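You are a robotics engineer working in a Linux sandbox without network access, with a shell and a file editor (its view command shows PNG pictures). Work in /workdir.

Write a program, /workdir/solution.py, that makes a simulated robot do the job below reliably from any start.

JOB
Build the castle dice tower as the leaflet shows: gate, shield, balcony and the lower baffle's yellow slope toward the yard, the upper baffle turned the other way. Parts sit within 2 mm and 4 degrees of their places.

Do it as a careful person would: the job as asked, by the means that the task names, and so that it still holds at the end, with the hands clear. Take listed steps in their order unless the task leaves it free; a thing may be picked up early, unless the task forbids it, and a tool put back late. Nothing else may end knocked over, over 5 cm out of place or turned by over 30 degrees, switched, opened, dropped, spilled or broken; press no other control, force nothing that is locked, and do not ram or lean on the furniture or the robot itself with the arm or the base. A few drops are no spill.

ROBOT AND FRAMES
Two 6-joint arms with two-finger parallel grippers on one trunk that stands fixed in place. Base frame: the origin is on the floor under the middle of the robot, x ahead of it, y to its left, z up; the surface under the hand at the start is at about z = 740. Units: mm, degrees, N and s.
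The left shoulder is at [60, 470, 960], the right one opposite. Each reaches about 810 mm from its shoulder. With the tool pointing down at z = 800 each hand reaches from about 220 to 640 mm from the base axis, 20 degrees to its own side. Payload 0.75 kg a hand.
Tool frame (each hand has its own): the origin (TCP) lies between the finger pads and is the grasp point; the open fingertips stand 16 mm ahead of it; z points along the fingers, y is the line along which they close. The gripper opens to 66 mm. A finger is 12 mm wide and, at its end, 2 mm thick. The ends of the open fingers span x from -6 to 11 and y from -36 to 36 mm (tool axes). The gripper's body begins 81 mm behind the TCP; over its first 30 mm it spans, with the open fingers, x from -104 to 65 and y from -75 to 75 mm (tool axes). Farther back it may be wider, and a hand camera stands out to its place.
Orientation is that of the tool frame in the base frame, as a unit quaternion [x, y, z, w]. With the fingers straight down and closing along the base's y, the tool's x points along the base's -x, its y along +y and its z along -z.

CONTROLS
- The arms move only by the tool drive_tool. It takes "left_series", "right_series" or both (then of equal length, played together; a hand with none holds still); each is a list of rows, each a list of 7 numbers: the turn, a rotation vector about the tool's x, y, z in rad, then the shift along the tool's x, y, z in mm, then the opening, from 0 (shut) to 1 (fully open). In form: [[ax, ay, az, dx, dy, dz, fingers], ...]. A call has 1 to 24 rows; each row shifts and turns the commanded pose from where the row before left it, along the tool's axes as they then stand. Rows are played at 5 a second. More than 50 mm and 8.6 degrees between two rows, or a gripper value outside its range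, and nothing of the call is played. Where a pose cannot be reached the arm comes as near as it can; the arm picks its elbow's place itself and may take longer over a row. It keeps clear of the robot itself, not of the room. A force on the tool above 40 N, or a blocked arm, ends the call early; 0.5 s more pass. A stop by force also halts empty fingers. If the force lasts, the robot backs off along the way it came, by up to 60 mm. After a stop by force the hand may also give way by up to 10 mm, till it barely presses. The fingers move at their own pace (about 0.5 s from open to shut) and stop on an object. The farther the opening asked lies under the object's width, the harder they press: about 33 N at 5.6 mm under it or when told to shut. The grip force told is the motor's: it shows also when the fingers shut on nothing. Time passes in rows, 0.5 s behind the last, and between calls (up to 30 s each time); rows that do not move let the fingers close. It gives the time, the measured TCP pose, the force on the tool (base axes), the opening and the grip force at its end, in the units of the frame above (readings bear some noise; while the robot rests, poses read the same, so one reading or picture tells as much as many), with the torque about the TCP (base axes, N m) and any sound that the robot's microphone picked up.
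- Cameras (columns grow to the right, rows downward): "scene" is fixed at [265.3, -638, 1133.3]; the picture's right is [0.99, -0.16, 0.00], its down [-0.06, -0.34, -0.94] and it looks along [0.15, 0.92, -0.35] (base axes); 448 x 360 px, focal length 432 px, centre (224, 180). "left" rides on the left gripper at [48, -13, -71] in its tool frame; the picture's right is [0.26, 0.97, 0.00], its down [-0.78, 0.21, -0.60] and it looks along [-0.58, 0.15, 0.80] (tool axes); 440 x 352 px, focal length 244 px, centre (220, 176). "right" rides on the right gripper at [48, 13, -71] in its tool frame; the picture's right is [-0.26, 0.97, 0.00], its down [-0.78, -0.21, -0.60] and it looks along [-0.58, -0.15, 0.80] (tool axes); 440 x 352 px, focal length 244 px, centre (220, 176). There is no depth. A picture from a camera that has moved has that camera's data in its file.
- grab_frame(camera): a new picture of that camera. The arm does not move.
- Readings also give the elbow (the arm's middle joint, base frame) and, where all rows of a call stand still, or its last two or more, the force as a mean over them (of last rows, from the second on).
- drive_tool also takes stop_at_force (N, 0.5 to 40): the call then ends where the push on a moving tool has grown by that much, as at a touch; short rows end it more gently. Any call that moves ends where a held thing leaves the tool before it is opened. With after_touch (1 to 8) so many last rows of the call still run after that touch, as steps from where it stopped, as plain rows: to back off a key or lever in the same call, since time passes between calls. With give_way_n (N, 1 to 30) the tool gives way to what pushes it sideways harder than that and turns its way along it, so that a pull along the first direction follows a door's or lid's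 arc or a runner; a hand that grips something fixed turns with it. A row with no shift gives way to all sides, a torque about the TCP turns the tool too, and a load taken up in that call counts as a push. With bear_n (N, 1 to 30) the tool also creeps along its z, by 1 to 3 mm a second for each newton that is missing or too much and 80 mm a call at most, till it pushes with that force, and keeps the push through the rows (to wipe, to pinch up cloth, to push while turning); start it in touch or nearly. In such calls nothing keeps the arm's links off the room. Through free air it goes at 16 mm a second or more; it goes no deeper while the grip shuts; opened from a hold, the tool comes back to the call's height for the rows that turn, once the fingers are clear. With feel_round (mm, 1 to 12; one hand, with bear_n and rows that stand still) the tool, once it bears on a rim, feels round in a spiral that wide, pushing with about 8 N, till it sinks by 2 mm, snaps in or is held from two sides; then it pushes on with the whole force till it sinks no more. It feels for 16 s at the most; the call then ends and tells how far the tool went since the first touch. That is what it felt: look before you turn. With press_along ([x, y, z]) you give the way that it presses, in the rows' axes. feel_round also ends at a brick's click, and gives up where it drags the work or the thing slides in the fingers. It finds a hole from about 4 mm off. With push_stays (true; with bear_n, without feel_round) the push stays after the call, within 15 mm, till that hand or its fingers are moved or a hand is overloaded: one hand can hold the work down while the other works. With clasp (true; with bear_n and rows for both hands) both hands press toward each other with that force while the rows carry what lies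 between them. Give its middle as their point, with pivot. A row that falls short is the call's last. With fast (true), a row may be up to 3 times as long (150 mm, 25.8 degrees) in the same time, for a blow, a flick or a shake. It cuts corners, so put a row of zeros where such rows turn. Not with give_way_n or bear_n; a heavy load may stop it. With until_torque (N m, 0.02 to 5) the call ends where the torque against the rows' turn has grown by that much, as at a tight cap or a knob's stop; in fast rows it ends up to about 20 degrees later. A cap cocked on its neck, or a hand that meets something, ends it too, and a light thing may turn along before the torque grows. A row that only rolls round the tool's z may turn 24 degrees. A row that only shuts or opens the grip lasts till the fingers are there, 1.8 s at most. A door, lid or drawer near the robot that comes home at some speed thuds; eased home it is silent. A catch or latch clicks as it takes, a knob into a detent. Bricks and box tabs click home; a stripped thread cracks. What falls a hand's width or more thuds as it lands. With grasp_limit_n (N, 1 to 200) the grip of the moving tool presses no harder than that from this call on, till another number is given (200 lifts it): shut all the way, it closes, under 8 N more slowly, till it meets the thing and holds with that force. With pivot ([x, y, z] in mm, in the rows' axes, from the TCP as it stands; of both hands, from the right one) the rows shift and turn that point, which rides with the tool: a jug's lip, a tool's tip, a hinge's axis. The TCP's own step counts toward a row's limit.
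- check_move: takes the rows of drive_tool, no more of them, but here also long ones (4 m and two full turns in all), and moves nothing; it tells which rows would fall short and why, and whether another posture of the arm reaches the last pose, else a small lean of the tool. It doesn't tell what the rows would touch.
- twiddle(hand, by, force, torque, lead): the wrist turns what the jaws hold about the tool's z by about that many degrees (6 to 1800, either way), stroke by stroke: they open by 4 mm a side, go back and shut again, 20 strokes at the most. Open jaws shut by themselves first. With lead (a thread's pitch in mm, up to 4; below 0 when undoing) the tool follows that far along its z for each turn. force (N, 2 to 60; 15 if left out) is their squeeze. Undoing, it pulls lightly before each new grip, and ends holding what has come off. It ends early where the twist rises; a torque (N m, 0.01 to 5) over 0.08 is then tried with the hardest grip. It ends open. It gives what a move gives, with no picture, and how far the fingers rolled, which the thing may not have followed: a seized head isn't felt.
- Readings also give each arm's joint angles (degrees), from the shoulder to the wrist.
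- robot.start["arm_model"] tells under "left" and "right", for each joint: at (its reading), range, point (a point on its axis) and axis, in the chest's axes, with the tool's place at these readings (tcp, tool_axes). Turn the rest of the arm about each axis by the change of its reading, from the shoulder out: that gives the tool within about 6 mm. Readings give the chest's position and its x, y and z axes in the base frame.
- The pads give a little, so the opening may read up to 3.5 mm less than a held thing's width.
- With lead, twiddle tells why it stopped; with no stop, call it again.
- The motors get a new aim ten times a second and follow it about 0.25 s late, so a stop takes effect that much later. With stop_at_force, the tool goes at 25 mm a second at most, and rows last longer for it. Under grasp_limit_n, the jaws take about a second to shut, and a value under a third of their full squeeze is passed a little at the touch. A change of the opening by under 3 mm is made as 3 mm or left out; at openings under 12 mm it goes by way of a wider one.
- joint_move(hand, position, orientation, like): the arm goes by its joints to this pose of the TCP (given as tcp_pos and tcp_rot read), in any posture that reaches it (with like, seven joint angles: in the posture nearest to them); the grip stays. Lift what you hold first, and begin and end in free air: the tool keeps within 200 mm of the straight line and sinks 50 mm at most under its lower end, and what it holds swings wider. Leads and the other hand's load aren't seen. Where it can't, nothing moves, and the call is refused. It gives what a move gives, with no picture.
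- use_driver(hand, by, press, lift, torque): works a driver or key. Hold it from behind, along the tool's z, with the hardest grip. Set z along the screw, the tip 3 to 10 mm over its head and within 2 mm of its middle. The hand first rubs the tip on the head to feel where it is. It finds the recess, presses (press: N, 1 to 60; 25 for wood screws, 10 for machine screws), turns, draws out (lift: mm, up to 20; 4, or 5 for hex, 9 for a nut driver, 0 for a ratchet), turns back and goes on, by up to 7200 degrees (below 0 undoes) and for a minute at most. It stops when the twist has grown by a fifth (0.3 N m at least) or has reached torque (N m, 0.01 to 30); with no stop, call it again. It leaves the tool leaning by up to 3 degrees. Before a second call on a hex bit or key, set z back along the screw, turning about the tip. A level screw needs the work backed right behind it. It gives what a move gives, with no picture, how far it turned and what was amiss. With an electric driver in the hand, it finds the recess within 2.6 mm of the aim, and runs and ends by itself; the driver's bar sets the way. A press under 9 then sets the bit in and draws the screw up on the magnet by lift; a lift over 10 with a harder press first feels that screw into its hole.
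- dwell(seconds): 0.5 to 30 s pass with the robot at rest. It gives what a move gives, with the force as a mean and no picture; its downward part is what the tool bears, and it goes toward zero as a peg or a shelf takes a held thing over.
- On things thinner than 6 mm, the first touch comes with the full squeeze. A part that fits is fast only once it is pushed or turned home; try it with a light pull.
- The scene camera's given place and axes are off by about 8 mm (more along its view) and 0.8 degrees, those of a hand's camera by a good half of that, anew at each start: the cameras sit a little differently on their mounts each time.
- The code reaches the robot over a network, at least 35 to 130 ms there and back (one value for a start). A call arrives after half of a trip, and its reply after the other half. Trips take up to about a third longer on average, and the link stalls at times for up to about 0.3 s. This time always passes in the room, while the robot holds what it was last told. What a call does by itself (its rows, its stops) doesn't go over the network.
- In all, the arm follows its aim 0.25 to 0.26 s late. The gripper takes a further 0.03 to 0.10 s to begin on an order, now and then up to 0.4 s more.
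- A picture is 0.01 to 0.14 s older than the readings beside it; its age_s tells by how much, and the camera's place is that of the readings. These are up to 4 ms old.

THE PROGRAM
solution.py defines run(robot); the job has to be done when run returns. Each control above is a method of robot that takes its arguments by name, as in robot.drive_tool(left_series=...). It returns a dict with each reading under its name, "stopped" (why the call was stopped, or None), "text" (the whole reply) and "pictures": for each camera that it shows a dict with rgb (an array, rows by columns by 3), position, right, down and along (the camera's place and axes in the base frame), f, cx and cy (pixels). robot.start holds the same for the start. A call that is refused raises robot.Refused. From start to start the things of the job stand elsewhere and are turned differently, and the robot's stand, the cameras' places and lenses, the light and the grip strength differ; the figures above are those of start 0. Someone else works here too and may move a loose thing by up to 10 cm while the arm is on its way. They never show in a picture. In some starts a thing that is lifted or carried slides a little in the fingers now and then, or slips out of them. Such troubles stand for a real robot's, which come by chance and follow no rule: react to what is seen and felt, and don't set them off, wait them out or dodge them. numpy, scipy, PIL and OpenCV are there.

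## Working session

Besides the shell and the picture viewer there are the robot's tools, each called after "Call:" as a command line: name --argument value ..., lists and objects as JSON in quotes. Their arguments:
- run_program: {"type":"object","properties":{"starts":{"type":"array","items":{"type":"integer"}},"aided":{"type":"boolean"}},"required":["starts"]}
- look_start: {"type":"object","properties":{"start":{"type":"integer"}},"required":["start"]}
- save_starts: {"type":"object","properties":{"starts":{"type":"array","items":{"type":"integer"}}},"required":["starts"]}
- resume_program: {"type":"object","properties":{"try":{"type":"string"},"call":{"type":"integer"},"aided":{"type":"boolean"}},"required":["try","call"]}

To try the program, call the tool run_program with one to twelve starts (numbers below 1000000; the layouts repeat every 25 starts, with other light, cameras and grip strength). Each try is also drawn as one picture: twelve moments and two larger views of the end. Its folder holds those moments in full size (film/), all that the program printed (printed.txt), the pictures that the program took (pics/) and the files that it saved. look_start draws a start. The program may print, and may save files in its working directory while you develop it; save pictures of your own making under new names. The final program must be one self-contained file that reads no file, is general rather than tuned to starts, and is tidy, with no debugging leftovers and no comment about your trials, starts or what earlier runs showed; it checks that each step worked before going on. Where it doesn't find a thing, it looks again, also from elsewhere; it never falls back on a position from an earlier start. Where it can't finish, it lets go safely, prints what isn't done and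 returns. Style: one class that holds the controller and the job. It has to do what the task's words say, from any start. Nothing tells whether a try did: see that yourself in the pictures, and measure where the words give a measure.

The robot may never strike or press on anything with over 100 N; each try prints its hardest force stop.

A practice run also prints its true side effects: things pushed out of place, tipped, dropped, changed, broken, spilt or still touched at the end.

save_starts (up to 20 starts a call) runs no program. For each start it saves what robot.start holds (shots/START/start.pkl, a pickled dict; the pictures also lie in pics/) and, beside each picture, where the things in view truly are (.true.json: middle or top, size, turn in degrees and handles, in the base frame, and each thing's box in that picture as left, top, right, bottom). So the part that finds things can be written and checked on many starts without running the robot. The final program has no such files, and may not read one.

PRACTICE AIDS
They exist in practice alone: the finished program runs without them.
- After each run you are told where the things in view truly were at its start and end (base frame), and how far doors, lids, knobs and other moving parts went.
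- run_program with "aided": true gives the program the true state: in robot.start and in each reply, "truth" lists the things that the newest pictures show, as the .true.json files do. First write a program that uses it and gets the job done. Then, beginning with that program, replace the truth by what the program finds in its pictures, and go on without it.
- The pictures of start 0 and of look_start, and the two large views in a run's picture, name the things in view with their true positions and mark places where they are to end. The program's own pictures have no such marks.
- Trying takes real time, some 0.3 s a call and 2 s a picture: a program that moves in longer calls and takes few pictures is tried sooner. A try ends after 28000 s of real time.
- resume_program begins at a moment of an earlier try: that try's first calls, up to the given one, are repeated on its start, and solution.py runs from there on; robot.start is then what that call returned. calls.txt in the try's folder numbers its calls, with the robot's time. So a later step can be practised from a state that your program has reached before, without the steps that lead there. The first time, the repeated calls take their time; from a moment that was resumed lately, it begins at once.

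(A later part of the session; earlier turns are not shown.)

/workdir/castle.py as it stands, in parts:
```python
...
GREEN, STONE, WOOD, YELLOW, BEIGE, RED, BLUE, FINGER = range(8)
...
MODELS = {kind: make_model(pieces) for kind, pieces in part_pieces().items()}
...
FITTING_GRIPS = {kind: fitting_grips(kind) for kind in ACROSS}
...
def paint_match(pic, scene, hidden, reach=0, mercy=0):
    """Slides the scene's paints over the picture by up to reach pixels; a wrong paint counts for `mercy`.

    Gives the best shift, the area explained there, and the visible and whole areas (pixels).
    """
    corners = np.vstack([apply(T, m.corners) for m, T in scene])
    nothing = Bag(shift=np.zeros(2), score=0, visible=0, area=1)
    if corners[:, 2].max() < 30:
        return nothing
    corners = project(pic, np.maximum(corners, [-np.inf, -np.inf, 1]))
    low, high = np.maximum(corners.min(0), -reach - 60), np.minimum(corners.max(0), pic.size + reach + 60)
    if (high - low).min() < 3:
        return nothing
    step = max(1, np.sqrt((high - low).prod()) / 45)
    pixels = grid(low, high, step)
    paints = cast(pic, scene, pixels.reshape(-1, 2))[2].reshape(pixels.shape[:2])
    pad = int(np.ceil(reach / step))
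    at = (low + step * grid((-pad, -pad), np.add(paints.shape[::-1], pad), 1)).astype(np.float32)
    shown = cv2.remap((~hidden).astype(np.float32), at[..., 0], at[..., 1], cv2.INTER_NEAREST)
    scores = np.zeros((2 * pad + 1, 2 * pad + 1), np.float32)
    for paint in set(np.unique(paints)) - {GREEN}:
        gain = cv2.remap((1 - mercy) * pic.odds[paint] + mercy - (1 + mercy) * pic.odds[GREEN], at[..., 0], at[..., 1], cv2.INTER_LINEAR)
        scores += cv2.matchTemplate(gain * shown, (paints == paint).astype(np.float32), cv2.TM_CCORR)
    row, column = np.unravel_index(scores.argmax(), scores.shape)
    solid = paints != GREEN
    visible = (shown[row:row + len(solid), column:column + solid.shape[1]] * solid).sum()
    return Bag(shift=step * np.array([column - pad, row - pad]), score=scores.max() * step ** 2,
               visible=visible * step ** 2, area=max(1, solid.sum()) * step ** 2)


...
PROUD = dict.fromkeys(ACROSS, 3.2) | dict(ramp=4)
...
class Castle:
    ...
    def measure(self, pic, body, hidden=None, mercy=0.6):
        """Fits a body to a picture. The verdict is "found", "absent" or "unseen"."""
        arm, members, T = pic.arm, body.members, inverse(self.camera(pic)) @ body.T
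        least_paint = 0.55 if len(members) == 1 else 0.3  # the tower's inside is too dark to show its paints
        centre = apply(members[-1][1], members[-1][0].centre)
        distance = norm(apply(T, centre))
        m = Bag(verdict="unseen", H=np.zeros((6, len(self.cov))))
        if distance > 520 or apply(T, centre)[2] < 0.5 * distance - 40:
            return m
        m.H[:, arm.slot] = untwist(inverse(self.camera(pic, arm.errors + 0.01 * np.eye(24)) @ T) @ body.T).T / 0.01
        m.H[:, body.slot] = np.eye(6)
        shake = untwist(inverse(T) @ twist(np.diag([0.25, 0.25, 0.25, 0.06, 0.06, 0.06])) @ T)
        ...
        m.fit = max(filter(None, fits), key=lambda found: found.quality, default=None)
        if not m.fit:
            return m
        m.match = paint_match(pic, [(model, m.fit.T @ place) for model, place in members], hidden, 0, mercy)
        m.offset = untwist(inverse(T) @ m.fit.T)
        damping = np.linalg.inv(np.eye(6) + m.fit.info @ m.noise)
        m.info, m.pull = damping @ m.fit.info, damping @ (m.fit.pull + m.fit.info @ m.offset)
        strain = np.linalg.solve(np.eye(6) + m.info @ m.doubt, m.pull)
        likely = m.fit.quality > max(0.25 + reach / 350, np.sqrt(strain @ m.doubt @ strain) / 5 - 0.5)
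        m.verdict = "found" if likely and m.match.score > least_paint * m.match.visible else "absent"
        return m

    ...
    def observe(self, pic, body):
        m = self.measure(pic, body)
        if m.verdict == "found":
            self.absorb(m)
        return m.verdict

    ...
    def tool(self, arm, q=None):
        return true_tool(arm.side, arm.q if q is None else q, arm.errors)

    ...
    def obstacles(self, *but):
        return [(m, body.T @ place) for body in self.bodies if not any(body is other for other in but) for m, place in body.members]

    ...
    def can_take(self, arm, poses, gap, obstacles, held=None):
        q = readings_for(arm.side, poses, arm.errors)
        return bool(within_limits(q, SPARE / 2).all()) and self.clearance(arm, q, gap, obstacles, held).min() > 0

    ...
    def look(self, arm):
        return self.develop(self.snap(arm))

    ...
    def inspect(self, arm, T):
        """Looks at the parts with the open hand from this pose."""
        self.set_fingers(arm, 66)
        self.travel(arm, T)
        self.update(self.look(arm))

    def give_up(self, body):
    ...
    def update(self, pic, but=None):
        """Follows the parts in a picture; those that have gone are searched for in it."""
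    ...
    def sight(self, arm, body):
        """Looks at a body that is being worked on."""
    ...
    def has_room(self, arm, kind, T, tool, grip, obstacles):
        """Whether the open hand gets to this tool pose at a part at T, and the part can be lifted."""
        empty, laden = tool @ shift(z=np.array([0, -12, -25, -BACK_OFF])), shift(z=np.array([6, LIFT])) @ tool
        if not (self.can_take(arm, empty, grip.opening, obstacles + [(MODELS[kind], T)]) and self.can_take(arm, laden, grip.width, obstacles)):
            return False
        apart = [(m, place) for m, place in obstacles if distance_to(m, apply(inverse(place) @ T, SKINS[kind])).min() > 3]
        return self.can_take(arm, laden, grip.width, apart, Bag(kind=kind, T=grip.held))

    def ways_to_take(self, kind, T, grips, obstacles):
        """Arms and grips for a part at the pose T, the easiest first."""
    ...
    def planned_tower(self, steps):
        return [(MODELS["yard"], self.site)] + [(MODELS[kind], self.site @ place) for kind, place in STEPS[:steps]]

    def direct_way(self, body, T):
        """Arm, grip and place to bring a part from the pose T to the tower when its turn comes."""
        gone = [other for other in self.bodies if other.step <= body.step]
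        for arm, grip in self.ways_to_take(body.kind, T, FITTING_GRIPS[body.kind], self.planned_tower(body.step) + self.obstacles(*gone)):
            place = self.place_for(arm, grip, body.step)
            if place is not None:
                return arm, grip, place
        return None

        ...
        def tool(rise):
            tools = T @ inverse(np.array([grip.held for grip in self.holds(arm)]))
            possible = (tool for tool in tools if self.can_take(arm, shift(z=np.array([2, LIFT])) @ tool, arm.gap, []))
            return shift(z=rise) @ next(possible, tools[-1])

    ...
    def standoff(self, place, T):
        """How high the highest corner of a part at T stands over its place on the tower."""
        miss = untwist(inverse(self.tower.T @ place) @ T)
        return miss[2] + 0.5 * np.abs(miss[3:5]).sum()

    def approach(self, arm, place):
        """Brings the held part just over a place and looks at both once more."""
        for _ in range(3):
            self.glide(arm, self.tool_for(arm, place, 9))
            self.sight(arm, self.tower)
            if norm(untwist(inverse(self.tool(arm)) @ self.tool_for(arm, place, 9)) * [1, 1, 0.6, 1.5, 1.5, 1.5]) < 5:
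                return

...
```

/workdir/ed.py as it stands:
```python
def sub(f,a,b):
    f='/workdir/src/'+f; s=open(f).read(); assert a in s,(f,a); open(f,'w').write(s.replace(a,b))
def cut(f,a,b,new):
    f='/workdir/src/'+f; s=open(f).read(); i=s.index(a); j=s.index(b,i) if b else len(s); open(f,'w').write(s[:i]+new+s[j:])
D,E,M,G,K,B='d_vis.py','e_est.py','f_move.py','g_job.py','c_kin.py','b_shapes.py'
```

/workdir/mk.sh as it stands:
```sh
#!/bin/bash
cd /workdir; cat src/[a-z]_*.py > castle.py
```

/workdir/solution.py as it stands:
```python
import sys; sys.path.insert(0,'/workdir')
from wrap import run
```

```bash
cd /workdir && cat > e2.py <<'E'
from ed import *
sub(G,'''            self.sight(arm, self.tower)
            if self.standoff(place, self.tool(arm) @ arm.held.T) < PROUD[kind]:''','''            self.update(self.look(arm))
            if self.standoff(place, self.tool(arm) @ arm.held.T) < PROUD[kind]:''')
sub(E,'''        least_paint = 0.55 if len(members) == 1 else 0.3  # the tower's inside is too dark to show its paints''',
'''        least_paint, least_edges = (0.55, 0.25) if len(members) == 1 else (0.3, 0.22)  # the tower's inside is dark''')
sub(E,"max(0.25 + reach / 350,","max(least_edges + reach / 350,")
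sub(D,'''        gain = cv2.remap((1 - mercy) * pic.odds[paint] + mercy - (1 + mercy) * pic.odds[GREEN], at[..., 0], at[..., 1], cv2.INTER_LINEAR)
''','''        gain = (1 - mercy) * pic.odds[paint] + mercy - (1 + mercy) * pic.odds[GREEN]
        gain = cv2.remap(gain, at[..., 0], at[..., 1], cv2.INTER_LINEAR)
''')
sub(G,'''        if not (self.can_take(arm, empty, grip.opening, obstacles + [(MODELS[kind], T)]) and self.can_take(arm, laden, grip.width, obstacles)):
''','''        if not (self.can_take(arm, empty, grip.opening, obstacles + [(MODELS[kind], T)])
                and self.can_take(arm, laden, grip.width, obstacles)):
''')
sub(G,'''        gone = [other for other in self.bodies if other.step <= body.step]
        for arm, grip in self.ways_to_take(body.kind, T, FITTING_GRIPS[body.kind], self.planned_tower(body.step) + self.obstacles(*gone)):
''','''        obstacles = self.planned_tower(body.step) + self.obstacles(*[other for other in self.bodies if other.step <= body.step])
        for arm, grip in self.ways_to_take(body.kind, T, FITTING_GRIPS[body.kind], obstacles):
''')
E
python e2.py && ./mk.sh && awk 'length>132 {print FILENAME": "FNR": "length}' src/*.py; grep -B12 -A12 "TROUBLE the balcony isn't\|TROUBLE the gate isn't" runs/039_start*/log.txt | cut -c6-170 | head -70; grep -A14 "TROUBLE the yard slipped" runs/039_start15[1-8]/log.txt runs/039_start16*/log.txt| cut -c6-170
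```

```text
src/b_shapes.py: 83: 134
src/c_kin.py: 115: 134
src/e_est.py: 17: 133
src/f_move.py: 232: 133
src/g_job.py: 212: 135
src/g_job.py: 349: 133
039_start156/log.txt-  [406 695s] standoff [-0.29 -0.3  -0.16 -0.03 -0.19  0.17]
039_start156/log.txt-  [407 695s] look87 held 0.42 [ 0.05  0.09 -0.23 -0.19  0.28  0.08]
039_start156/log.txt-  [407 695s]      yard found 0.36 0.73 1631 [ 1.1  -0.4   1.15 -0.32 -0.67 -0.03]
039_start156/log.txt-  [407 695s] TRY baffle
039_start156/log.txt-  [407 695s] standoff [-0.1  -0.02  0.05  0.24 -0.41  0.12]
039_start156/log.txt-  [410 700s] look88
039_start156/log.txt-  [410 700s]      yard found 0.42 0.77 1018 [ 0.74 -0.14  0.26 -0.19 -0.6   0.09]
039_start156/log.txt-  [410 700s]      baffle found 0.44 0.93 2567 [-0.51 -0.04  0.35 -0.31  0.92 -0.11]
039_start156/log.txt-  [410 700s] standoff [-0.72  0.11  0.33 -0.3   0.88 -0.16]
039_start156/log.txt-[410 700s 1233r] putting the balcony on with the right hand
039_start156/log.txt-  [413 709s] look89
039_start156/log.txt-  [413 709s]      balcony absent
039_start156/log.txt:[413 709s 1244r] TROUBLE the balcony isn't where it was
039_start156/log.txt-  [415 714s] look90
039_start156/log.txt-  [415 714s]      crown found 0.46 0.91 1042 [-0.57 -0.37 -0.61  0.11  0.34 -0.06]
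039_start156/log.txt-  [415 714s]      turret found 0.51 0.91 239 [-0.21  0.32 -0.13  0.5  -0.01 -0.01]
039_start156/log.txt-  [417 716s] look91
039_start156/log.txt-  [417 716s]      crown found 0.42 0.87 893 [-0.23 -0.52 -0.01 -0.23  0.43 -0.24]
039_start156/log.txt-  [417 716s]      turret found 0.58 0.89 72 [-0.07  0.17 -0.07  0.13  0.03 -0.01]
039_start156/log.txt-[417 716s 1253r] putting the balcony on with the right hand
039_start156/log.txt-  [419 721s] look92
039_start156/log.txt-  [419 721s]      balcony found 0.51 0.96 2183 [ 0.62  0.34  0.25 -0.28 -0.13  0.07]
039_start156/log.txt-  [420 722s]   settle 0 [-0.24 -0.63 -1.89 -0.18 -0.01 -0.03] > [-0.24 -0.63 -1.89 -0.18 -0.01 -0.03] 0.73
039_start156/log.txt-  [421 725s]   settle 0 [ 0.67 -0.24  0.35  0.06  0.16 -0.1 ] > [ 0.67 -0.24  0.35  0.06  0.16 -0.1 ] 0.52
039_start156/log.txt-  [422 725s] look93

039_start161/log.txt-  [134 234s] standoff [ 1.26  0.87  0.69 -0.38  0.19 -0.04]
039_start161/log.txt-  [135 234s] look25 held 0.72 [ 0.01  0.02 -0.04  0.02 -0.16  0.02]
039_start161/log.txt-  [135 234s]      yard found 0.63 0.97 327 [ 0.57 -0.35 -0.41 -0.06 -0.06 -0.02]
039_start161/log.txt-  [135 234s] TRY ramp
039_start161/log.txt-  [135 234s] standoff [ 0.71  1.24  0.73 -0.22  0.18 -0.06]
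039_start161/log.txt-  [138 238s] look26
039_start161/log.txt-  [138 238s]      yard found 0.64 0.97 690 [-0.09  0.82 -0.48 -0.34 -0.   -0.13]
039_start161/log.txt-  [138 238s]      ramp found 0.78 0.97 488 [ 0.54  1.36  0.01 -0.09  0.15 -0.11]
039_start161/log.txt-  [138 238s] standoff [ 0.57  0.46  0.02 -0.14  0.16  0.01]
039_start161/log.txt-[138 238s 400r] putting the gate on with the left hand
039_start161/log.txt-  [142 247s] look27
039_start161/log.txt-  [142 247s]      gate absent
039_start161/log.txt:[142 247s 410r] TROUBLE the gate isn't where it was
039_start161/log.txt-  [144 249s] look28
039_start161/log.txt-  [144 249s]      baffle found 0.5 0.93 798 [ 0.48 -0.02  0.06 -0.1  -0.27 -0.04]
039_start161/log.txt-  [144 249s]      baffle found 0.6 0.92 1073 [-0.4   0.13 -0.56 -0.2   0.72  0.11]
039_start161/log.txt-  [144 249s]      balcony found 0.57 0.96 1110 [ 0.96  0.31 -0.46  0.05 -0.91  0.27]
039_start161/log.txt-[144 249s 415r] putting the gate on with the left hand
039_start161/log.txt-  [147 257s] look29
039_start161/log.txt-  [147 257s]      gate found 0.59 0.96 2168 [-0.76 -0.14  0.27  0.07  0.01 -0.07]
039_start161/log.txt-  [148 259s]   settle 0 [ 1.2  -0.1  -1.48  0.04  0.29 -0.06] > [ 1.2  -0.1  -1.48  0.04  0.29 -0.06] 0.78
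039_start161/log.txt-  [150 262s]   settle 1 [-0.28 -1.18  0.4   0.26  0.01 -0.1 ] > [ 0.21 -0.3   0.4   0.11 -0.05  0.04] 0.34
039_start161/log.txt-  [151 262s] look30
039_start161/log.txt-  [151 262s]      gate found 0.5 0.95 2483 [ 0.11 -0.25  0.24 -0.06 -0.   -0.01]
039_start161/log.txt-  [154 266s] look31 held 0.49 [-0.11  0.14 -0.08  0.38 -0.44  0.18]
039_start152/log.txt:[61 117s 208r] TROUBLE the yard slipped out of the left hand
039_start152/log.txt-  [67 129s] look8
039_start152/log.txt-  [67 129s]      balcony found 0.55 0.89 801 [-0.15  0.28  0.2   0.51  0.95  0.01]
039_start152/log.txt-  [67 129s]      shield found 0.58 0.86 490 [ 0.61  0.17 -0.51  0.03 -0.95 -0.2 ]
039_start152/log.txt-  [67 129s]      crown found 0.52 0.81 295 [ 0.16 -0.19 -0.75 -1.2   0.55 -0.17]
039_start152/log.txt-[67 129s 225r] moving the crown with the right hand
039_start152/log.txt-  [71 140s] look9
039_start152/log.txt-  [71 140s]      crown found 0.42 0.94 2303 [-0.87 -0.23 -0.55 -0.25  0.5   0.08]
039_start152/log.txt-  [71 140s]      baffle absent
039_start152/log.txt-  [72 143s]   settle 0 [ 1.07  0.12  1.86 -0.04 -0.03  0.05] > [ 1.07  0.12  1.86 -0.04 -0.03  0.05] 0.8
039_start152/log.txt-  [75 148s]   settle 2 [ 0.88  1.9  -0.16 -0.11  0.12  0.07] > [ 0.41  0.33 -0.59  0.18  0.19 -0.13] 0.49
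039_start152/log.txt-  [76 148s] look10
039_start152/log.txt-  [76 148s]      crown found 0.37 0.93 2022 [ 0.36  0.29  0.15  0.1  -0.07 -0.13]
039_start152/log.txt-  [79 152s] look11 held 0.35 [ 0.22 -0.31 -0.12 -0.33 -0.02  0.24]
039_start152/log.txt-  [83 162s] look12 held 0.34 [-0.45 -0.58  0.33 -0.49 -0.29  0.6 ]
```

```bash
cd /workdir && cat > e3.py <<'E'
from ed import *
sub(G,'''            self.update(self.look(arm))
            if self.standoff(place, self.tool(arm) @ arm.held.T) < PROUD[kind]:''','''            self.observe(self.look(arm), self.tower)
            if self.standoff(place, self.tool(arm) @ arm.held.T) < PROUD[kind]:''')
E
python e3.py && ./mk.sh; grep -B4 -A10 "71 130s 226r" runs/039_start*/log.txt | cut -c6-170; python -m pyflakes castle.py 2>&1 | head; grep -n "#" castle.py | grep -v "# ----" | cut -c1-190
```

```text
039_start155/log.txt-  [68 123s]      crown found 0.5 0.96 2104 [-0.54  0.04  0.31  0.09  0.1  -0.03]
039_start155/log.txt-[68 123s 217r] sliding the yard with the left hand
039_start155/log.txt-  [71 130s] look11
039_start155/log.txt-  [71 130s]      yard absent
039_start155/log.txt:[71 130s 226r] TROUBLE the yard isn't where it was
039_start155/log.txt-  [74 135s] look12
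039_start155/log.txt-  [74 135s]      baffle found 0.41 0.94 1093 [ 0.36 -0.12  0.45 -0.27  0.01 -0.07]
039_start155/log.txt-  [74 135s]      baffle found 0.38 0.92 1209 [0.34 0.41 0.72 0.62 0.38 0.21]
039_start155/log.txt-  [76 138s] look13
039_start155/log.txt-  [76 138s]      baffle found 0.48 0.95 850 [-0.08 -0.07  0.02 -0.53 -0.28 -0.  ]
039_start155/log.txt-  [76 138s]      baffle found 0.44 0.95 910 [-0.09 -0.04 -0.2  -0.22  0.14  0.33]
039_start155/log.txt-[76 138s 239r] sliding the yard with the left hand
039_start155/log.txt-  [79 144s] look14
039_start155/log.txt-  [79 144s]      yard found 0.5 0.96 3389 [-0.12  0.84 -0.32  0.21 -0.07  0.12]
039_start155/log.txt-  [81 148s]   settle 1 [-0.45 -1.56  1.96  0.17  0.06  0.23] > [0.47 0.34 1.98 0.05 0.28 0.07] 0.71
python3.13: No module named pyflakes
72:A, B = 27, 33  # half width and half depth of a storey
73:WALL, SKIRT, REBATE = 5.3, 2, 5.5  # thickness of its wall; thickness and height of the skirt that goes over the lip below
74:RIM_Y = 32.2  # place of the tower along the courtyard
245:STAND_EDGE = (186, 835)  # x and z of the front edge of the slab that carries the arms
251:PADS = shift(3, 0, 12)  # where the fingers touch a part, in the tool frame
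337:# Grips across a part: place along it, height of the fingertips and width.
340:# Height of the fingertips when they pinch a wall.
398:# Places behind a corner of the ramp from which the opening fingers push it round.
404:# A "scene" is a list of (model, pose in the camera's frame).
406:# Per paint: brightness, green against red, blue against both; logarithmic and relative to the table.
432:    odds[BEIGE] += 0.85 * odds[STONE] * (soft[..., 0] > 0.15)  # strong light washes beige out to white
690:SURE = 150  # lead, in pixels, that settles a part's kind and front
691:# The leaflet's steps after the courtyard, each with its place in the courtyard's frame.
695:# How a part is led in: the corner that goes first and where it waits over the seat, the tilt towards that corner,
696:# the sideways offsets with which it first clears its mate and then leans on it, how far it then dips, still tilted,
697:# and the offset with which it is levelled.
701:# A part that stands higher than this over its place isn't in.
703:# A joint rests about SAG beyond its aim, give or take its FRICTION, and moves in jerks of about JERK.
709:Trouble = RuntimeError  # raised when a step didn't work, so that the scene is looked at again
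769:        least_paint, least_edges = (0.55, 0.25) if len(members) == 1 else (0.3, 0.22)  # the tower's inside is dark
780:        if body.kind == "ramp":  # being pale, it looks a little too big and so too near
1058:        # The last aim takes the pull off the joints, so that they don't creep on.
1638:        grip.cost += 1  # stays if this fails, so that other grips get their turn
```

```bash
cd /workdir && echo '{"actions":70,"troubles":10,"resume":"","repeat":0}' > cfg.json && cp castle.py solution.py && cp castle.py /tmp/castle_040.py && python -c "import solution" && wc solution.py && grep -n "truth\|open(\|pickle\|print(" solution.py
```

```text
  1907  12754 103029 solution.py
313:def can_open(kind, grip):
1007:        print(f"{self.clock:6.1f} s  {text}")
1425:            if can_open(kind, grips[k]) and self.has_room(arm, kind, T, tools[k], grips[k], obstacles):
1903:        print("Not done: " + ", ".join(kind for kind, _ in STEPS[built:]) if built < len(STEPS) else "The tower is built.")
```

Call:
run_program --starts '[175,176,177,178,179,180,181,182,183,184,185,186]'

```text
start 175: the program ran to its end; ended at 671 s after 373 calls; force stops 0; side effects: none; picture: runs/040_start175/film.png
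truly, at the start (base frame, mm): castle courtyard middle [342.0, 100.0, 754.0], turned 135.0 degrees; beige ramp middle [249.0, 256.0, 755.0], turned 52.0 degrees; gate storey middle [396.0, 261.0, 762.0], turned 37.0 degrees; baffle floor middle [483.0, 280.0, 750.0], turned 2.0 degrees; shield storey middle [535.0, -51.0, 756.0], turned 153.0 degrees; baffle floor middle [574.0, 348.0, 750.0], turned 16.0 degrees; balcony storey middle [377.0, -77.0, 756.0], turned -26.0 degrees; battlements middle [560.0, 172.0, 755.0], turned 74.0 degrees; red roofed turret middle [537.0, 104.0, 758.0], turned -86.0 degrees
truly, at the end (base frame, mm): castle courtyard middle [300.0, 33.0, 754.0], turned 139.0 degrees; beige ramp middle [280.0, 9.0, 771.0], turned 139.0 degrees; gate storey middle [279.0, 9.0, 778.0], turned 139.0 degrees; baffle floor middle [279.0, 9.0, 806.0], turned 139.0 degrees; shield storey middle [279.0, 8.0, 828.0], turned 140.0 degrees; baffle floor middle [279.0, 8.0, 850.0], turned -40.0 degrees; balcony storey middle [282.0, 11.0, 872.0], turned 140.0 degrees; battlements middle [279.0, 8.0, 899.0], turned 140.0 degrees; red roofed turret middle [245.0, 1.0, 924.0], turned -127.0 degrees
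  45.5 s  sliding the yard with the left hand
  79.7 s  the yard isn't where it was
  88.2 s  sliding the yard with the left hand
 104.1 s  no proper grip on the yard
 106.9 s  sliding the yard with the left hand
 120.1 s  no proper grip on the yard
 127.8 s  sliding the yard with the left hand
 144.6 s  no proper grip on the yard
 147.4 s  sliding the yard with the left hand
 167.5 s  putting the ramp on with the left hand
 210.1 s  putting the gate on with the left hand
 259.6 s  putting the baffle on with the left hand
 302.5 s  putting the shield on with the right hand
 365.7 s  putting the baffle on with the left hand
 419.4 s  putting the balcony on with the right hand
 439.3 s  the balcony slipped out of the right hand
 449.0 s  putting the balcony on with the right hand
 503.5 s  putting the crown on with the left hand
 619.9 s  putting the turret on with the left hand
The tower is built.

start 176: the program ran to its end; ended at 563 s after 332 calls; force stops 0; side effects: none; picture: runs/040_start176/film.png
truly, at the start (base frame, mm): castle courtyard middle [556.0, 75.0, 754.0], turned 100.0 degrees; beige ramp middle [378.0, 162.0, 755.0], turned 161.0 degrees; gate storey middle [379.0, 315.0, 762.0], turned 161.0 degrees; baffle floor middle [403.0, -18.0, 750.0], turned -65.0 degrees; shield storey middle [294.0, 45.0, 756.0], turned 171.0 degrees; baffle floor middle [481.0, 272.0, 750.0], turned -175.0 degrees; balcony storey middle [474.0, -225.0, 756.0], turned 147.0 degrees; battlements middle [599.0, 240.0, 755.0], turned -39.0 degrees; red roofed turret middle [493.0, -29.0, 758.0], turned -90.0 degrees
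truly, at the end (base frame, mm): castle courtyard middle [330.0, 14.0, 754.0], turned 109.0 degrees; beige ramp middle [300.0, 3.0, 771.0], turned 109.0 degrees; gate storey middle [300.0, 3.0, 778.0], turned 110.0 degrees; baffle floor middle [301.0, 2.0, 850.0], turned -70.0 degrees; shield storey middle [300.0, 3.0, 828.0], turned 110.0 degrees; baffle floor middle [300.0, 3.0, 806.0], turned 110.0 degrees; balcony storey middle [305.0, 4.0, 872.0], turned 110.0 degrees; battlements middle [301.0, 2.0, 899.0], turned 110.0 degrees; red roofed turret middle [269.0, 13.0, 924.0], turned -85.0 degrees
  42.5 s  moving the shield with the left hand
  97.1 s  moving the baffle with the right hand
 137.4 s  sliding the yard with the left hand
 169.5 s  putting the ramp on with the left hand
 226.3 s  putting the gate on with the left hand
 277.6 s  putting the baffle on with the left hand
 315.0 s  putting the shield on with the left hand
 354.6 s  putting the baffle on with the right hand
 395.2 s  putting the balcony on with the right hand
 434.5 s  putting the crown on with the left hand
 517.7 s  putting the turret on with the right hand
The tower is built.

start 177: the program ran to its end; ended at 700 s after 375 calls; force stops 0; side effects: none; picture: runs/040_start177/film.png
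truly, at the start (base frame, mm): castle courtyard middle [480.0, 55.0, 754.0], turned 70.0 degrees; beige ramp middle [600.0, 255.0, 755.0], turned -43.0 degrees; gate storey middle [462.0, 241.0, 762.0], turned 37.0 degrees; baffle floor middle [631.0, 91.0, 750.0], turned 166.0 degrees; shield storey middle [299.0, -49.0, 756.0], turned 16.0 degrees; baffle floor middle [747.0, 347.0, 750.0], turned 10.0 degrees; balcony storey middle [473.0, -104.0, 756.0], turned 169.0 degrees; battlements middle [616.0, -72.0, 755.0], turned -151.0 degrees; red roofed turret middle [660.0, -210.0, 758.0], turned -23.0 degrees
truly, at the end (base frame, mm): castle courtyard middle [339.0, -9.0, 754.0], turned 84.0 degrees; beige ramp middle [308.0, -5.0, 771.0], turned 84.0 degrees; gate storey middle [307.0, -5.0, 778.0], turned 84.0 degrees; baffle floor middle [308.0, -6.0, 806.0], turned 84.0 degrees; shield storey middle [307.0, -5.0, 828.0], turned 84.0 degrees; baffle floor middle [307.0, -5.0, 850.0], turned -96.0 degrees; balcony storey middle [311.0, -6.0, 872.0], turned 84.0 degrees; battlements middle [307.0, -5.0, 899.0], turned 84.0 degrees; red roofed turret middle [283.0, 19.0, 924.0], turned -145.0 degrees
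  45.2 s  moving the shield with the right hand
  85.0 s  sliding the yard with the left hand
 122.2 s  moving the crown with the right hand
 171.9 s  moving the baffle with the left hand
 215.3 s  moving the turret with the right hand
 253.8 s  moving the baffle with the left hand
 294.6 s  putting the ramp on with the left hand
 344.4 s  putting the gate on with the left hand
 393.2 s  putting the baffle on with the left hand
 442.2 s  putting the shield on with the right hand
 492.6 s  putting the baffle on with the left hand
 566.7 s  putting the balcony on with the right hand
 612.4 s  putting the crown on with the right hand
 657.6 s  putting the turret on with the right hand
The tower is built.

start 178: the program ran to its end; ended at 560 s after 322 calls; force stops 0; side effects: none; picture: runs/040_start178/film.png
truly, at the start (base frame, mm): castle courtyard middle [402.0, 89.0, 754.0], turned -60.0 degrees; beige ramp middle [571.0, 122.0, 755.0], turned -114.0 degrees; gate storey middle [468.0, 265.0, 762.0], turned -49.0 degrees; baffle floor middle [610.0, -13.0, 750.0], turned -88.0 degrees; shield storey middle [503.0, -38.0, 756.0], turned 106.0 degrees; baffle floor middle [506.0, 362.0, 750.0], turned -65.0 degrees; balcony storey middle [378.0, -154.0, 756.0], turned 113.0 degrees; battlements middle [631.0, -209.0, 755.0], turned 180.0 degrees; red roofed turret middle [487.0, -189.0, 758.0], turned -50.0 degrees
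truly, at the end (base frame, mm): castle courtyard middle [284.0, -29.0, 754.0], turned -9.0 degrees; beige ramp middle [288.0, 3.0, 771.0], turned -9.0 degrees; gate storey middle [289.0, 3.0, 778.0], turned -9.0 degrees; baffle floor middle [289.0, 4.0, 806.0], turned -9.0 degrees; shield storey middle [289.0, 4.0, 828.0], turned -9.0 degrees; baffle floor middle [289.0, 4.0, 850.0], turned 171.0 degrees; balcony storey middle [289.0, 0.0, 872.0], turned -8.0 degrees; battlements middle [290.0, 4.0, 899.0], turned -9.0 degrees; red roofed turret middle [315.0, 27.0, 924.0], turned -14.0 degrees
  43.6 s  sliding the yard with the left hand
  91.3 s  moving the baffle with the right hand
 134.4 s  moving the crown with the right hand
 167.4 s  putting the ramp on with the left hand
 214.7 s  putting the gate on with the left hand
 273.5 s  putting the baffle on with the right hand
 315.8 s  putting the shield on with the right hand
 360.0 s  putting the baffle on with the left hand
 405.6 s  putting the balcony on with the right hand
 457.4 s  putting the crown on with the right hand
 510.1 s  putting the turret on with the right hand
The tower is built.

start 179: the program ran to its end; ended at 558 s after 301 calls; force stops 0; side effects: none; picture: runs/040_start179/film.png
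truly, at the start (base frame, mm): castle courtyard middle [356.0, 58.0, 754.0], turned 174.0 degrees; beige ramp middle [589.0, 313.0, 755.0], turned -98.0 degrees; gate storey middle [478.0, 212.0, 762.0], turned 88.0 degrees; baffle floor middle [449.0, -74.0, 750.0], turned 88.0 degrees; shield storey middle [407.0, -207.0, 756.0], turned 111.0 degrees; baffle floor middle [644.0, 237.0, 750.0], turned 88.0 degrees; balcony storey middle [598.0, -228.0, 756.0], turned 82.0 degrees; battlements middle [561.0, -56.0, 755.0], turned 163.0 degrees; red roofed turret middle [446.0, 30.0, 758.0], turned 38.0 degrees
truly, at the end (base frame, mm): castle courtyard middle [289.0, 30.0, 754.0], turned 170.0 degrees; gate storey middle [284.0, -1.0, 778.0], turned 170.0 degrees; baffle floor middle [284.0, -1.0, 806.0], turned 170.0 degrees; shield storey middle [285.0, 0.0, 828.0], turned 170.0 degrees; baffle floor middle [285.0, 0.0, 850.0], turned -10.0 degrees; balcony storey middle [286.0, 5.0, 872.0], turned 170.0 degrees; battlements middle [285.0, 0.0, 899.0], turned 170.0 degrees; red roofed turret middle [259.0, -22.0, 924.0], turned -45.0 degrees
  44.1 s  taking another look at the shield
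  69.1 s  taking another look at the shield
  83.0 s  sliding the yard with the left hand
 116.9 s  moving the crown with the right hand
 153.3 s  putting the ramp on with the left hand
 197.8 s  putting the gate on with the left hand
 249.1 s  putting the baffle on with the right hand
 302.2 s  putting the shield on with the right hand
 340.4 s  putting the baffle on with the left hand
 394.6 s  putting the balcony on with the right hand
 454.5 s  putting the crown on with the right hand
 504.0 s  putting the turret on with the left hand
The tower is built.

start 180: the program ran to its end; ended at 588 s after 332 calls; force stops 0; side effects: none; picture: runs/040_start180/film.png
truly, at the start (base frame, mm): castle courtyard middle [561.0, 202.0, 754.0], turned -72.0 degrees; beige ramp middle [329.0, 141.0, 755.0], turned 69.0 degrees; gate storey middle [287.0, 242.0, 762.0], turned -134.0 degrees; baffle floor middle [487.0, 389.0, 750.0], turned 138.0 degrees; shield storey middle [422.0, -75.0, 756.0], turned -178.0 degrees; baffle floor middle [607.0, 410.0, 750.0], turned 126.0 degrees; balcony storey middle [506.0, -147.0, 756.0], turned 57.0 degrees; battlements middle [440.0, 24.0, 755.0], turned 7.0 degrees; red roofed turret middle [322.0, -101.0, 758.0], turned 145.0 degrees
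truly, at the end (base frame, mm): castle courtyard middle [303.0, 35.0, 754.0], turned -178.0 degrees; beige ramp middle [305.0, 4.0, 771.0], turned -178.0 degrees; gate storey middle [305.0, 3.0, 778.0], turned -178.0 degrees; baffle floor middle [305.0, 3.0, 806.0], turned -178.0 degrees; shield storey middle [305.0, 3.0, 828.0], turned -178.0 degrees; baffle floor middle [306.0, 3.0, 850.0], turned 2.0 degrees; balcony storey middle [305.0, 7.0, 872.0], turned -178.0 degrees; battlements middle [306.0, 2.0, 899.0], turned -178.0 degrees; red roofed turret middle [286.0, -25.0, 924.0], turned 102.0 degrees
  44.5 s  moving the ramp with the left hand
  90.7 s  moving the crown with the left hand
 137.6 s  sliding the yard with the left hand
 175.7 s  putting the ramp on with the left hand
 218.3 s  putting the gate on with the left hand
 300.2 s  putting the baffle on with the left hand
 344.4 s  putting the shield on with the right hand
 391.1 s  putting the baffle on with the left hand
 442.0 s  putting the balcony on with the right hand
 491.0 s  putting the crown on with the left hand
 539.7 s  putting the turret on with the right hand
The tower is built.

start 181: the program ran to its end; ended at 574 s after 321 calls; force stops 0; side effects: none; picture: runs/040_start181/film.png
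truly, at the start (base frame, mm): castle courtyard middle [494.0, -113.0, 754.0], turned 175.0 degrees; beige ramp middle [504.0, -258.0, 755.0], turned -62.0 degrees; gate storey middle [564.0, 226.0, 762.0], turned 51.0 degrees; baffle floor middle [339.0, 9.0, 750.0], turned 48.0 degrees; shield storey middle [306.0, -138.0, 756.0], turned -154.0 degrees; baffle floor middle [523.0, 77.0, 750.0], turned -37.0 degrees; balcony storey middle [439.0, -371.0, 756.0], turned 11.0 degrees; battlements middle [553.0, -354.0, 755.0], turned 11.0 degrees; red roofed turret middle [593.0, -72.0, 758.0], turned -77.0 degrees; leaflet middle [775.0, -209.0, 873.0], turned -106.0 degrees
truly, at the end (base frame, mm): castle courtyard middle [321.0, 31.0, 754.0], turned 180.0 degrees; gate storey middle [321.0, -1.0, 778.0], turned 180.0 degrees; baffle floor middle [321.0, -1.0, 806.0], turned 180.0 degrees; shield storey middle [321.0, -1.0, 828.0], turned 180.0 degrees; baffle floor middle [321.0, -2.0, 850.0], turned 0.0 degrees; balcony storey middle [321.0, 3.0, 872.0], turned 180.0 degrees; battlements middle [320.0, -2.0, 899.0], turned 180.0 degrees; red roofed turret middle [299.0, -29.0, 924.0], turned 104.0 degrees
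  42.3 s  taking another look at the shield
  65.2 s  moving the baffle with the left hand
 103.6 s  sliding the yard with the right hand
 136.1 s  moving the baffle with the left hand
 175.0 s  moving the turret with the right hand
 212.1 s  putting the ramp on with the right hand
 247.7 s  putting the gate on with the left hand
 299.7 s  putting the baffle on with the left hand
 339.8 s  putting the shield on with the right hand
 385.2 s  putting the baffle on with the left hand
 429.8 s  putting the balcony on with the right hand
 478.8 s  putting the crown on with the right hand
 530.0 s  putting the turret on with the right hand
The tower is built.

start 182: the program ran to its end; ended at 671 s after 374 calls; force stops 0; side effects: none; picture: runs/040_start182/film.png
truly, at the start (base frame, mm): castle courtyard middle [567.0, 51.0, 754.0], turned -75.0 degrees; beige ramp middle [347.0, -110.0, 755.0], turned -6.0 degrees; gate storey middle [519.0, 236.0, 762.0], turned 45.0 degrees; baffle floor middle [615.0, -88.0, 750.0], turned -103.0 degrees; shield storey middle [556.0, -260.0, 756.0], turned -82.0 degrees; baffle floor middle [571.0, 390.0, 750.0], turned 31.0 degrees; balcony storey middle [515.0, -147.0, 756.0], turned -109.0 degrees; battlements middle [421.0, 139.0, 755.0], turned 157.0 degrees; red roofed turret middle [434.0, 41.0, 758.0], turned -32.0 degrees
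truly, at the end (base frame, mm): castle courtyard middle [301.0, 6.0, 754.0], turned -109.0 degrees; gate storey middle [332.0, -4.0, 778.0], turned -109.0 degrees; baffle floor middle [332.0, -4.0, 806.0], turned -109.0 degrees; shield storey middle [332.0, -3.0, 828.0], turned -109.0 degrees; baffle floor middle [332.0, -3.0, 850.0], turned 71.0 degrees; balcony storey middle [327.0, -1.0, 872.0], turned -109.0 degrees; battlements middle [332.0, -2.0, 899.0], turned -109.0 degrees; red roofed turret middle [350.0, -31.0, 924.0], turned -95.0 degrees
  42.6 s  moving the turret with the left hand
  95.8 s  sliding the yard with the left hand
 125.3 s  moving the baffle with the right hand
 169.7 s  putting the ramp on with the right hand
 175.9 s  the ramp isn't where it was
 175.9 s  putting the ramp on with the right hand
 220.5 s  putting the gate on with the left hand
 281.8 s  putting the baffle on with the right hand
 335.5 s  putting the shield on with the right hand
 422.1 s  putting the baffle on with the left hand
 462.8 s  putting the balcony on with the right hand
 508.8 s  putting the crown on with the left hand
 554.0 s  putting the turret on with the left hand
 592.5 s  the yard isn't where it was
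 617.3 s  putting the turret on with the left hand
The tower is built.

start 183: the program ran to its end; ended at 661 s after 369 calls; force stops 0; side effects: none; picture: runs/040_start183/film.png
truly, at the start (base frame, mm): castle courtyard middle [590.0, 18.0, 754.0], turned 70.0 degrees; beige ramp middle [449.0, 301.0, 755.0], turned -66.0 degrees; gate storey middle [615.0, 319.0, 762.0], turned -84.0 degrees; baffle floor middle [634.0, 235.0, 750.0], turned 105.0 degrees; shield storey middle [429.0, -74.0, 756.0], turned -20.0 degrees; baffle floor middle [403.0, 53.0, 750.0], turned 51.0 degrees; balcony storey middle [431.0, -220.0, 756.0], turned -121.0 degrees; battlements middle [578.0, -203.0, 755.0], turned 180.0 degrees; red roofed turret middle [644.0, -151.0, 758.0], turned -65.0 degrees
truly, at the end (base frame, mm): castle courtyard middle [330.0, -9.0, 754.0], turned 79.0 degrees; gate storey middle [299.0, -3.0, 778.0], turned 79.0 degrees; baffle floor middle [300.0, -3.0, 850.0], turned -101.0 degrees; shield storey middle [299.0, -3.0, 828.0], turned 79.0 degrees; baffle floor middle [299.0, -3.0, 806.0], turned 79.0 degrees; balcony storey middle [304.0, -3.0, 872.0], turned 79.0 degrees; battlements middle [300.0, -2.0, 899.0], turned 79.0 degrees; red roofed turret middle [277.0, 24.0, 924.0], turned -91.0 degrees
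  43.1 s  moving the baffle with the left hand
  87.8 s  moving the shield with the right hand
 124.6 s  sliding the yard with the left hand
 151.7 s  the yard slipped out of the left hand
 162.4 s  sliding the yard with the right hand
 189.1 s  moving the turret with the right hand
 217.2 s  putting the ramp on with the left hand
 263.8 s  putting the gate on with the left hand
 322.5 s  putting the baffle on with the left hand
 359.3 s  putting the shield on with the right hand
 408.7 s  putting the baffle on with the left hand
 460.5 s  putting the balcony on with the right hand
 507.6 s  putting the crown on with the right hand
 577.9 s  putting the turret on with the right hand
The tower is built.

start 184: the program ran to its end; ended at 620 s after 354 calls; force stops 0; side effects: none; picture: runs/040_start184/film.png
truly, at the start (base frame, mm): castle courtyard middle [569.0, 176.0, 754.0], turned 94.0 degrees; beige ramp middle [567.0, 435.0, 755.0], turned -144.0 degrees; gate storey middle [425.0, 228.0, 762.0], turned 177.0 degrees; baffle floor middle [585.0, 304.0, 750.0], turned 173.0 degrees; shield storey middle [444.0, -17.0, 756.0], turned -72.0 degrees; baffle floor middle [725.0, 309.0, 750.0], turned -61.0 degrees; balcony storey middle [594.0, -187.0, 756.0], turned -130.0 degrees; battlements middle [554.0, 18.0, 755.0], turned 158.0 degrees; red roofed turret middle [433.0, -95.0, 758.0], turned -179.0 degrees
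truly, at the end (base frame, mm): castle courtyard middle [329.0, 30.0, 754.0], turned 122.0 degrees; beige ramp middle [303.0, 14.0, 771.0], turned 122.0 degrees; gate storey middle [302.0, 14.0, 778.0], turned 122.0 degrees; baffle floor middle [302.0, 14.0, 806.0], turned 122.0 degrees; shield storey middle [302.0, 14.0, 828.0], turned 123.0 degrees; baffle floor middle [302.0, 14.0, 850.0], turned -57.0 degrees; balcony storey middle [305.0, 16.0, 872.0], turned 123.0 degrees; battlements middle [302.0, 13.0, 899.0], turned 123.0 degrees; red roofed turret middle [268.0, 16.0, 924.0], turned -163.0 degrees
  42.6 s  moving the gate with the left hand
  89.9 s  sliding the yard with the left hand
 118.6 s  moving the crown with the right hand
 160.9 s  moving the balcony with the right hand
 193.0 s  moving the baffle with the left hand
 232.1 s  putting the ramp on with the left hand
 266.6 s  putting the gate on with the left hand
 313.5 s  putting the baffle on with the left hand
 358.6 s  putting the shield on with the right hand
 421.0 s  putting the baffle on with the left hand
 465.5 s  putting the balcony on with the right hand
 512.8 s  putting the crown on with the right hand
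 578.1 s  putting the turret on with the right hand
The tower is built.

start 185: the program ran to its end; ended at 607 s after 342 calls; force stops 0; side effects: none; picture: runs/040_start185/film.png
truly, at the start (base frame, mm): castle courtyard middle [462.0, -94.0, 754.0], turned -99.0 degrees; beige ramp middle [666.0, 122.0, 755.0], turned -117.0 degrees; gate storey middle [361.0, 34.0, 762.0], turned 144.0 degrees; baffle floor middle [491.0, 268.0, 750.0], turned 142.0 degrees; shield storey middle [363.0, 144.0, 756.0], turned -63.0 degrees; baffle floor middle [516.0, 142.0, 750.0], turned 69.0 degrees; balcony storey middle [572.0, -242.0, 756.0], turned -78.0 degrees; battlements middle [644.0, -52.0, 755.0], turned -4.0 degrees; red roofed turret middle [368.0, -228.0, 758.0], turned 72.0 degrees
truly, at the end (base frame, mm): castle courtyard middle [283.0, 31.0, 754.0], turned -171.0 degrees; beige ramp middle [288.0, -1.0, 771.0], turned -171.0 degrees; gate storey middle [288.0, -1.0, 778.0], turned -172.0 degrees; baffle floor middle [288.0, -1.0, 850.0], turned 8.0 degrees; shield storey middle [288.0, -1.0, 828.0], turned -172.0 degrees; baffle floor middle [288.0, -1.0, 806.0], turned -172.0 degrees; balcony storey middle [288.0, 4.0, 872.0], turned -172.0 degrees; battlements middle [288.0, -1.0, 899.0], turned -171.0 degrees; red roofed turret middle [271.0, -31.0, 924.0], turned 114.0 degrees
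  43.2 s  taking another look at the shield
  61.7 s  moving the gate with the left hand
 107.2 s  sliding the yard with the right hand
 133.7 s  moving the crown with the right hand
 177.4 s  moving the ramp with the left hand
 226.8 s  taking another look at the gate
 231.9 s  putting the ramp on with the left hand
 273.4 s  putting the gate on with the left hand
 325.7 s  putting the baffle on with the left hand
 367.3 s  putting the shield on with the left hand
 410.5 s  putting the baffle on with the left hand
 467.6 s  putting the balcony on with the right hand
 508.4 s  putting the crown on with the right hand
 558.1 s  putting the turret on with the right hand
The tower is built.

start 186: the program ran to its end; ended at 559 s after 316 calls; force stops 0; side effects: none; picture: runs/040_start186/film.png
truly, at the start (base frame, mm): castle courtyard middle [400.0, 321.0, 754.0], turned -73.0 degrees; beige ramp middle [535.0, 528.0, 755.0], turned -174.0 degrees; gate storey middle [601.0, 77.0, 762.0], turned -178.0 degrees; baffle floor middle [589.0, 396.0, 750.0], turned 98.0 degrees; shield storey middle [423.0, -131.0, 756.0], turned -103.0 degrees; baffle floor middle [349.0, 463.0, 750.0], turned -60.0 degrees; balcony storey middle [323.0, 137.0, 756.0], turned 142.0 degrees; battlements middle [481.0, 194.0, 755.0], turned 67.0 degrees; red roofed turret middle [437.0, 72.0, 758.0], turned 86.0 degrees; leaflet middle [792.0, 130.0, 873.0], turned -75.0 degrees
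truly, at the end (base frame, mm): castle courtyard middle [320.0, -5.0, 754.0], turned 58.0 degrees; gate storey middle [293.0, 12.0, 778.0], turned 58.0 degrees; baffle floor middle [293.0, 11.0, 850.0], turned -122.0 degrees; shield storey middle [293.0, 11.0, 828.0], turned 58.0 degrees; baffle floor middle [293.0, 11.0, 806.0], turned 58.0 degrees; balcony storey middle [297.0, 8.0, 872.0], turned 59.0 degrees; battlements middle [293.0, 11.0, 899.0], turned 59.0 degrees; red roofed turret middle [281.0, 43.0, 924.0], turned 59.0 degrees
  42.9 s  moving the balcony with the left hand
  93.0 s  sliding the yard with the left hand
 124.7 s  moving the gate with the left hand
 164.9 s  putting the ramp on with the left hand
 206.4 s  putting the gate on with the left hand
 276.0 s  putting the baffle on with the left hand
 321.1 s  putting the shield on with the right hand
 371.3 s  putting the baffle on with the left hand
 422.5 s  putting the balcony on with the left hand
 469.9 s  putting the crown on with the left hand
 509.0 s  putting the turret on with the left hand
The tower is built.
```

```bash
cd /workdir && sed -n 28,85p runs/040_start175/calls.txt | cut -c1-150; ls runs/040_start175/pics | grep png | sed -n 14,40p | tr '\n' ' '
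```

```text
28 39.1 s grab_frame
29 41.9 s drive_tool
30 42.0 s grab_frame
31 45.5 s drive_tool
32 45.7 s grab_frame
33 63.1 s drive_tool
34 67.6 s drive_tool
35 71.0 s drive_tool
36 71.3 s grab_frame
37 73.2 s drive_tool
38 74.7 s drive_tool
39 76.9 s drive_tool
40 78.3 s drive_tool
41 79.7 s drive_tool
42 79.8 s grab_frame
43 82.9 s drive_tool
44 85.6 s drive_tool
45 88.2 s drive_tool
46 88.3 s grab_frame
47 94.2 s drive_tool
48 96.6 s drive_tool
49 96.8 s grab_frame
50 98.7 s drive_tool
51 100.9 s drive_tool
52 101.0 s grab_frame
53 102.6 s drive_tool
54 104.1 s drive_tool
55 106.9 s drive_tool
56 111.9 s drive_tool
57 112.0 s grab_frame
58 114.0 s drive_tool
59 116.3 s drive_tool
60 116.4 s grab_frame
61 118.0 s drive_tool
62 120.1 s drive_tool
63 123.0 s drive_tool
64 125.2 s drive_tool
65 127.8 s drive_tool
66 127.9 s grab_frame
67 132.5 s drive_tool
68 134.7 s drive_tool
69 134.9 s grab_frame
70 136.8 s drive_tool
71 138.3 s drive_tool
72 140.5 s drive_tool
73 140.6 s grab_frame
74 142.3 s drive_tool
75 144.6 s drive_tool
76 147.4 s drive_tool
77 151.3 s drive_tool
78 151.4 s grab_frame
79 153.5 s drive_tool
80 155.7 s drive_tool
81 155.8 s grab_frame
82 157.4 s drive_tool
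83 161.7 s drive_tool
84 163.3 s drive_tool
85 164.7 s drive_tool
032_right.png 034_right.png 037_right.png 039_right.png 045_left.png 052_left.png 058_left.png 062_left.png 066_left.png 072_left.png 076_left.png 084_left.png 088_left.png 092_left.png 099_left.png 102_left.png 109_left.png 113_left.png 116_left.png 119_left.png 123_left.png 126_left.png 136_left.png 140_left.png 143_left.png 147_left.png 150_left.png 
```

```bash
cd /workdir && cat > mont.py <<'E'
import sys,cv2,glob,numpy as np
run,sc,cols=sys.argv[1],float(sys.argv[2]),int(sys.argv[3]); ims=[]
for k in sys.argv[4:]:
    f=glob.glob(f'runs/{run}/pics/{int(k):03d}_*.png')[0]; im=cv2.rotate(cv2.resize(cv2.imread(f),None,fx=sc,fy=sc),cv2.ROTATE_180); cv2.putText(im,f.split('/')[-1],(5,18),0,0.6,(0,255,255),2); ims.append(im)
while len(ims)%cols: ims.append(ims[0]*0)
cv2.imwrite('/tmp/a.png',np.vstack([np.hstack(ims[i:i+cols]) for i in range(0,len(ims),cols)]))
E
python mont.py 040_start175 1 3 45 52 58 62 66 76 92 102 109
```

```text
(no output)
```

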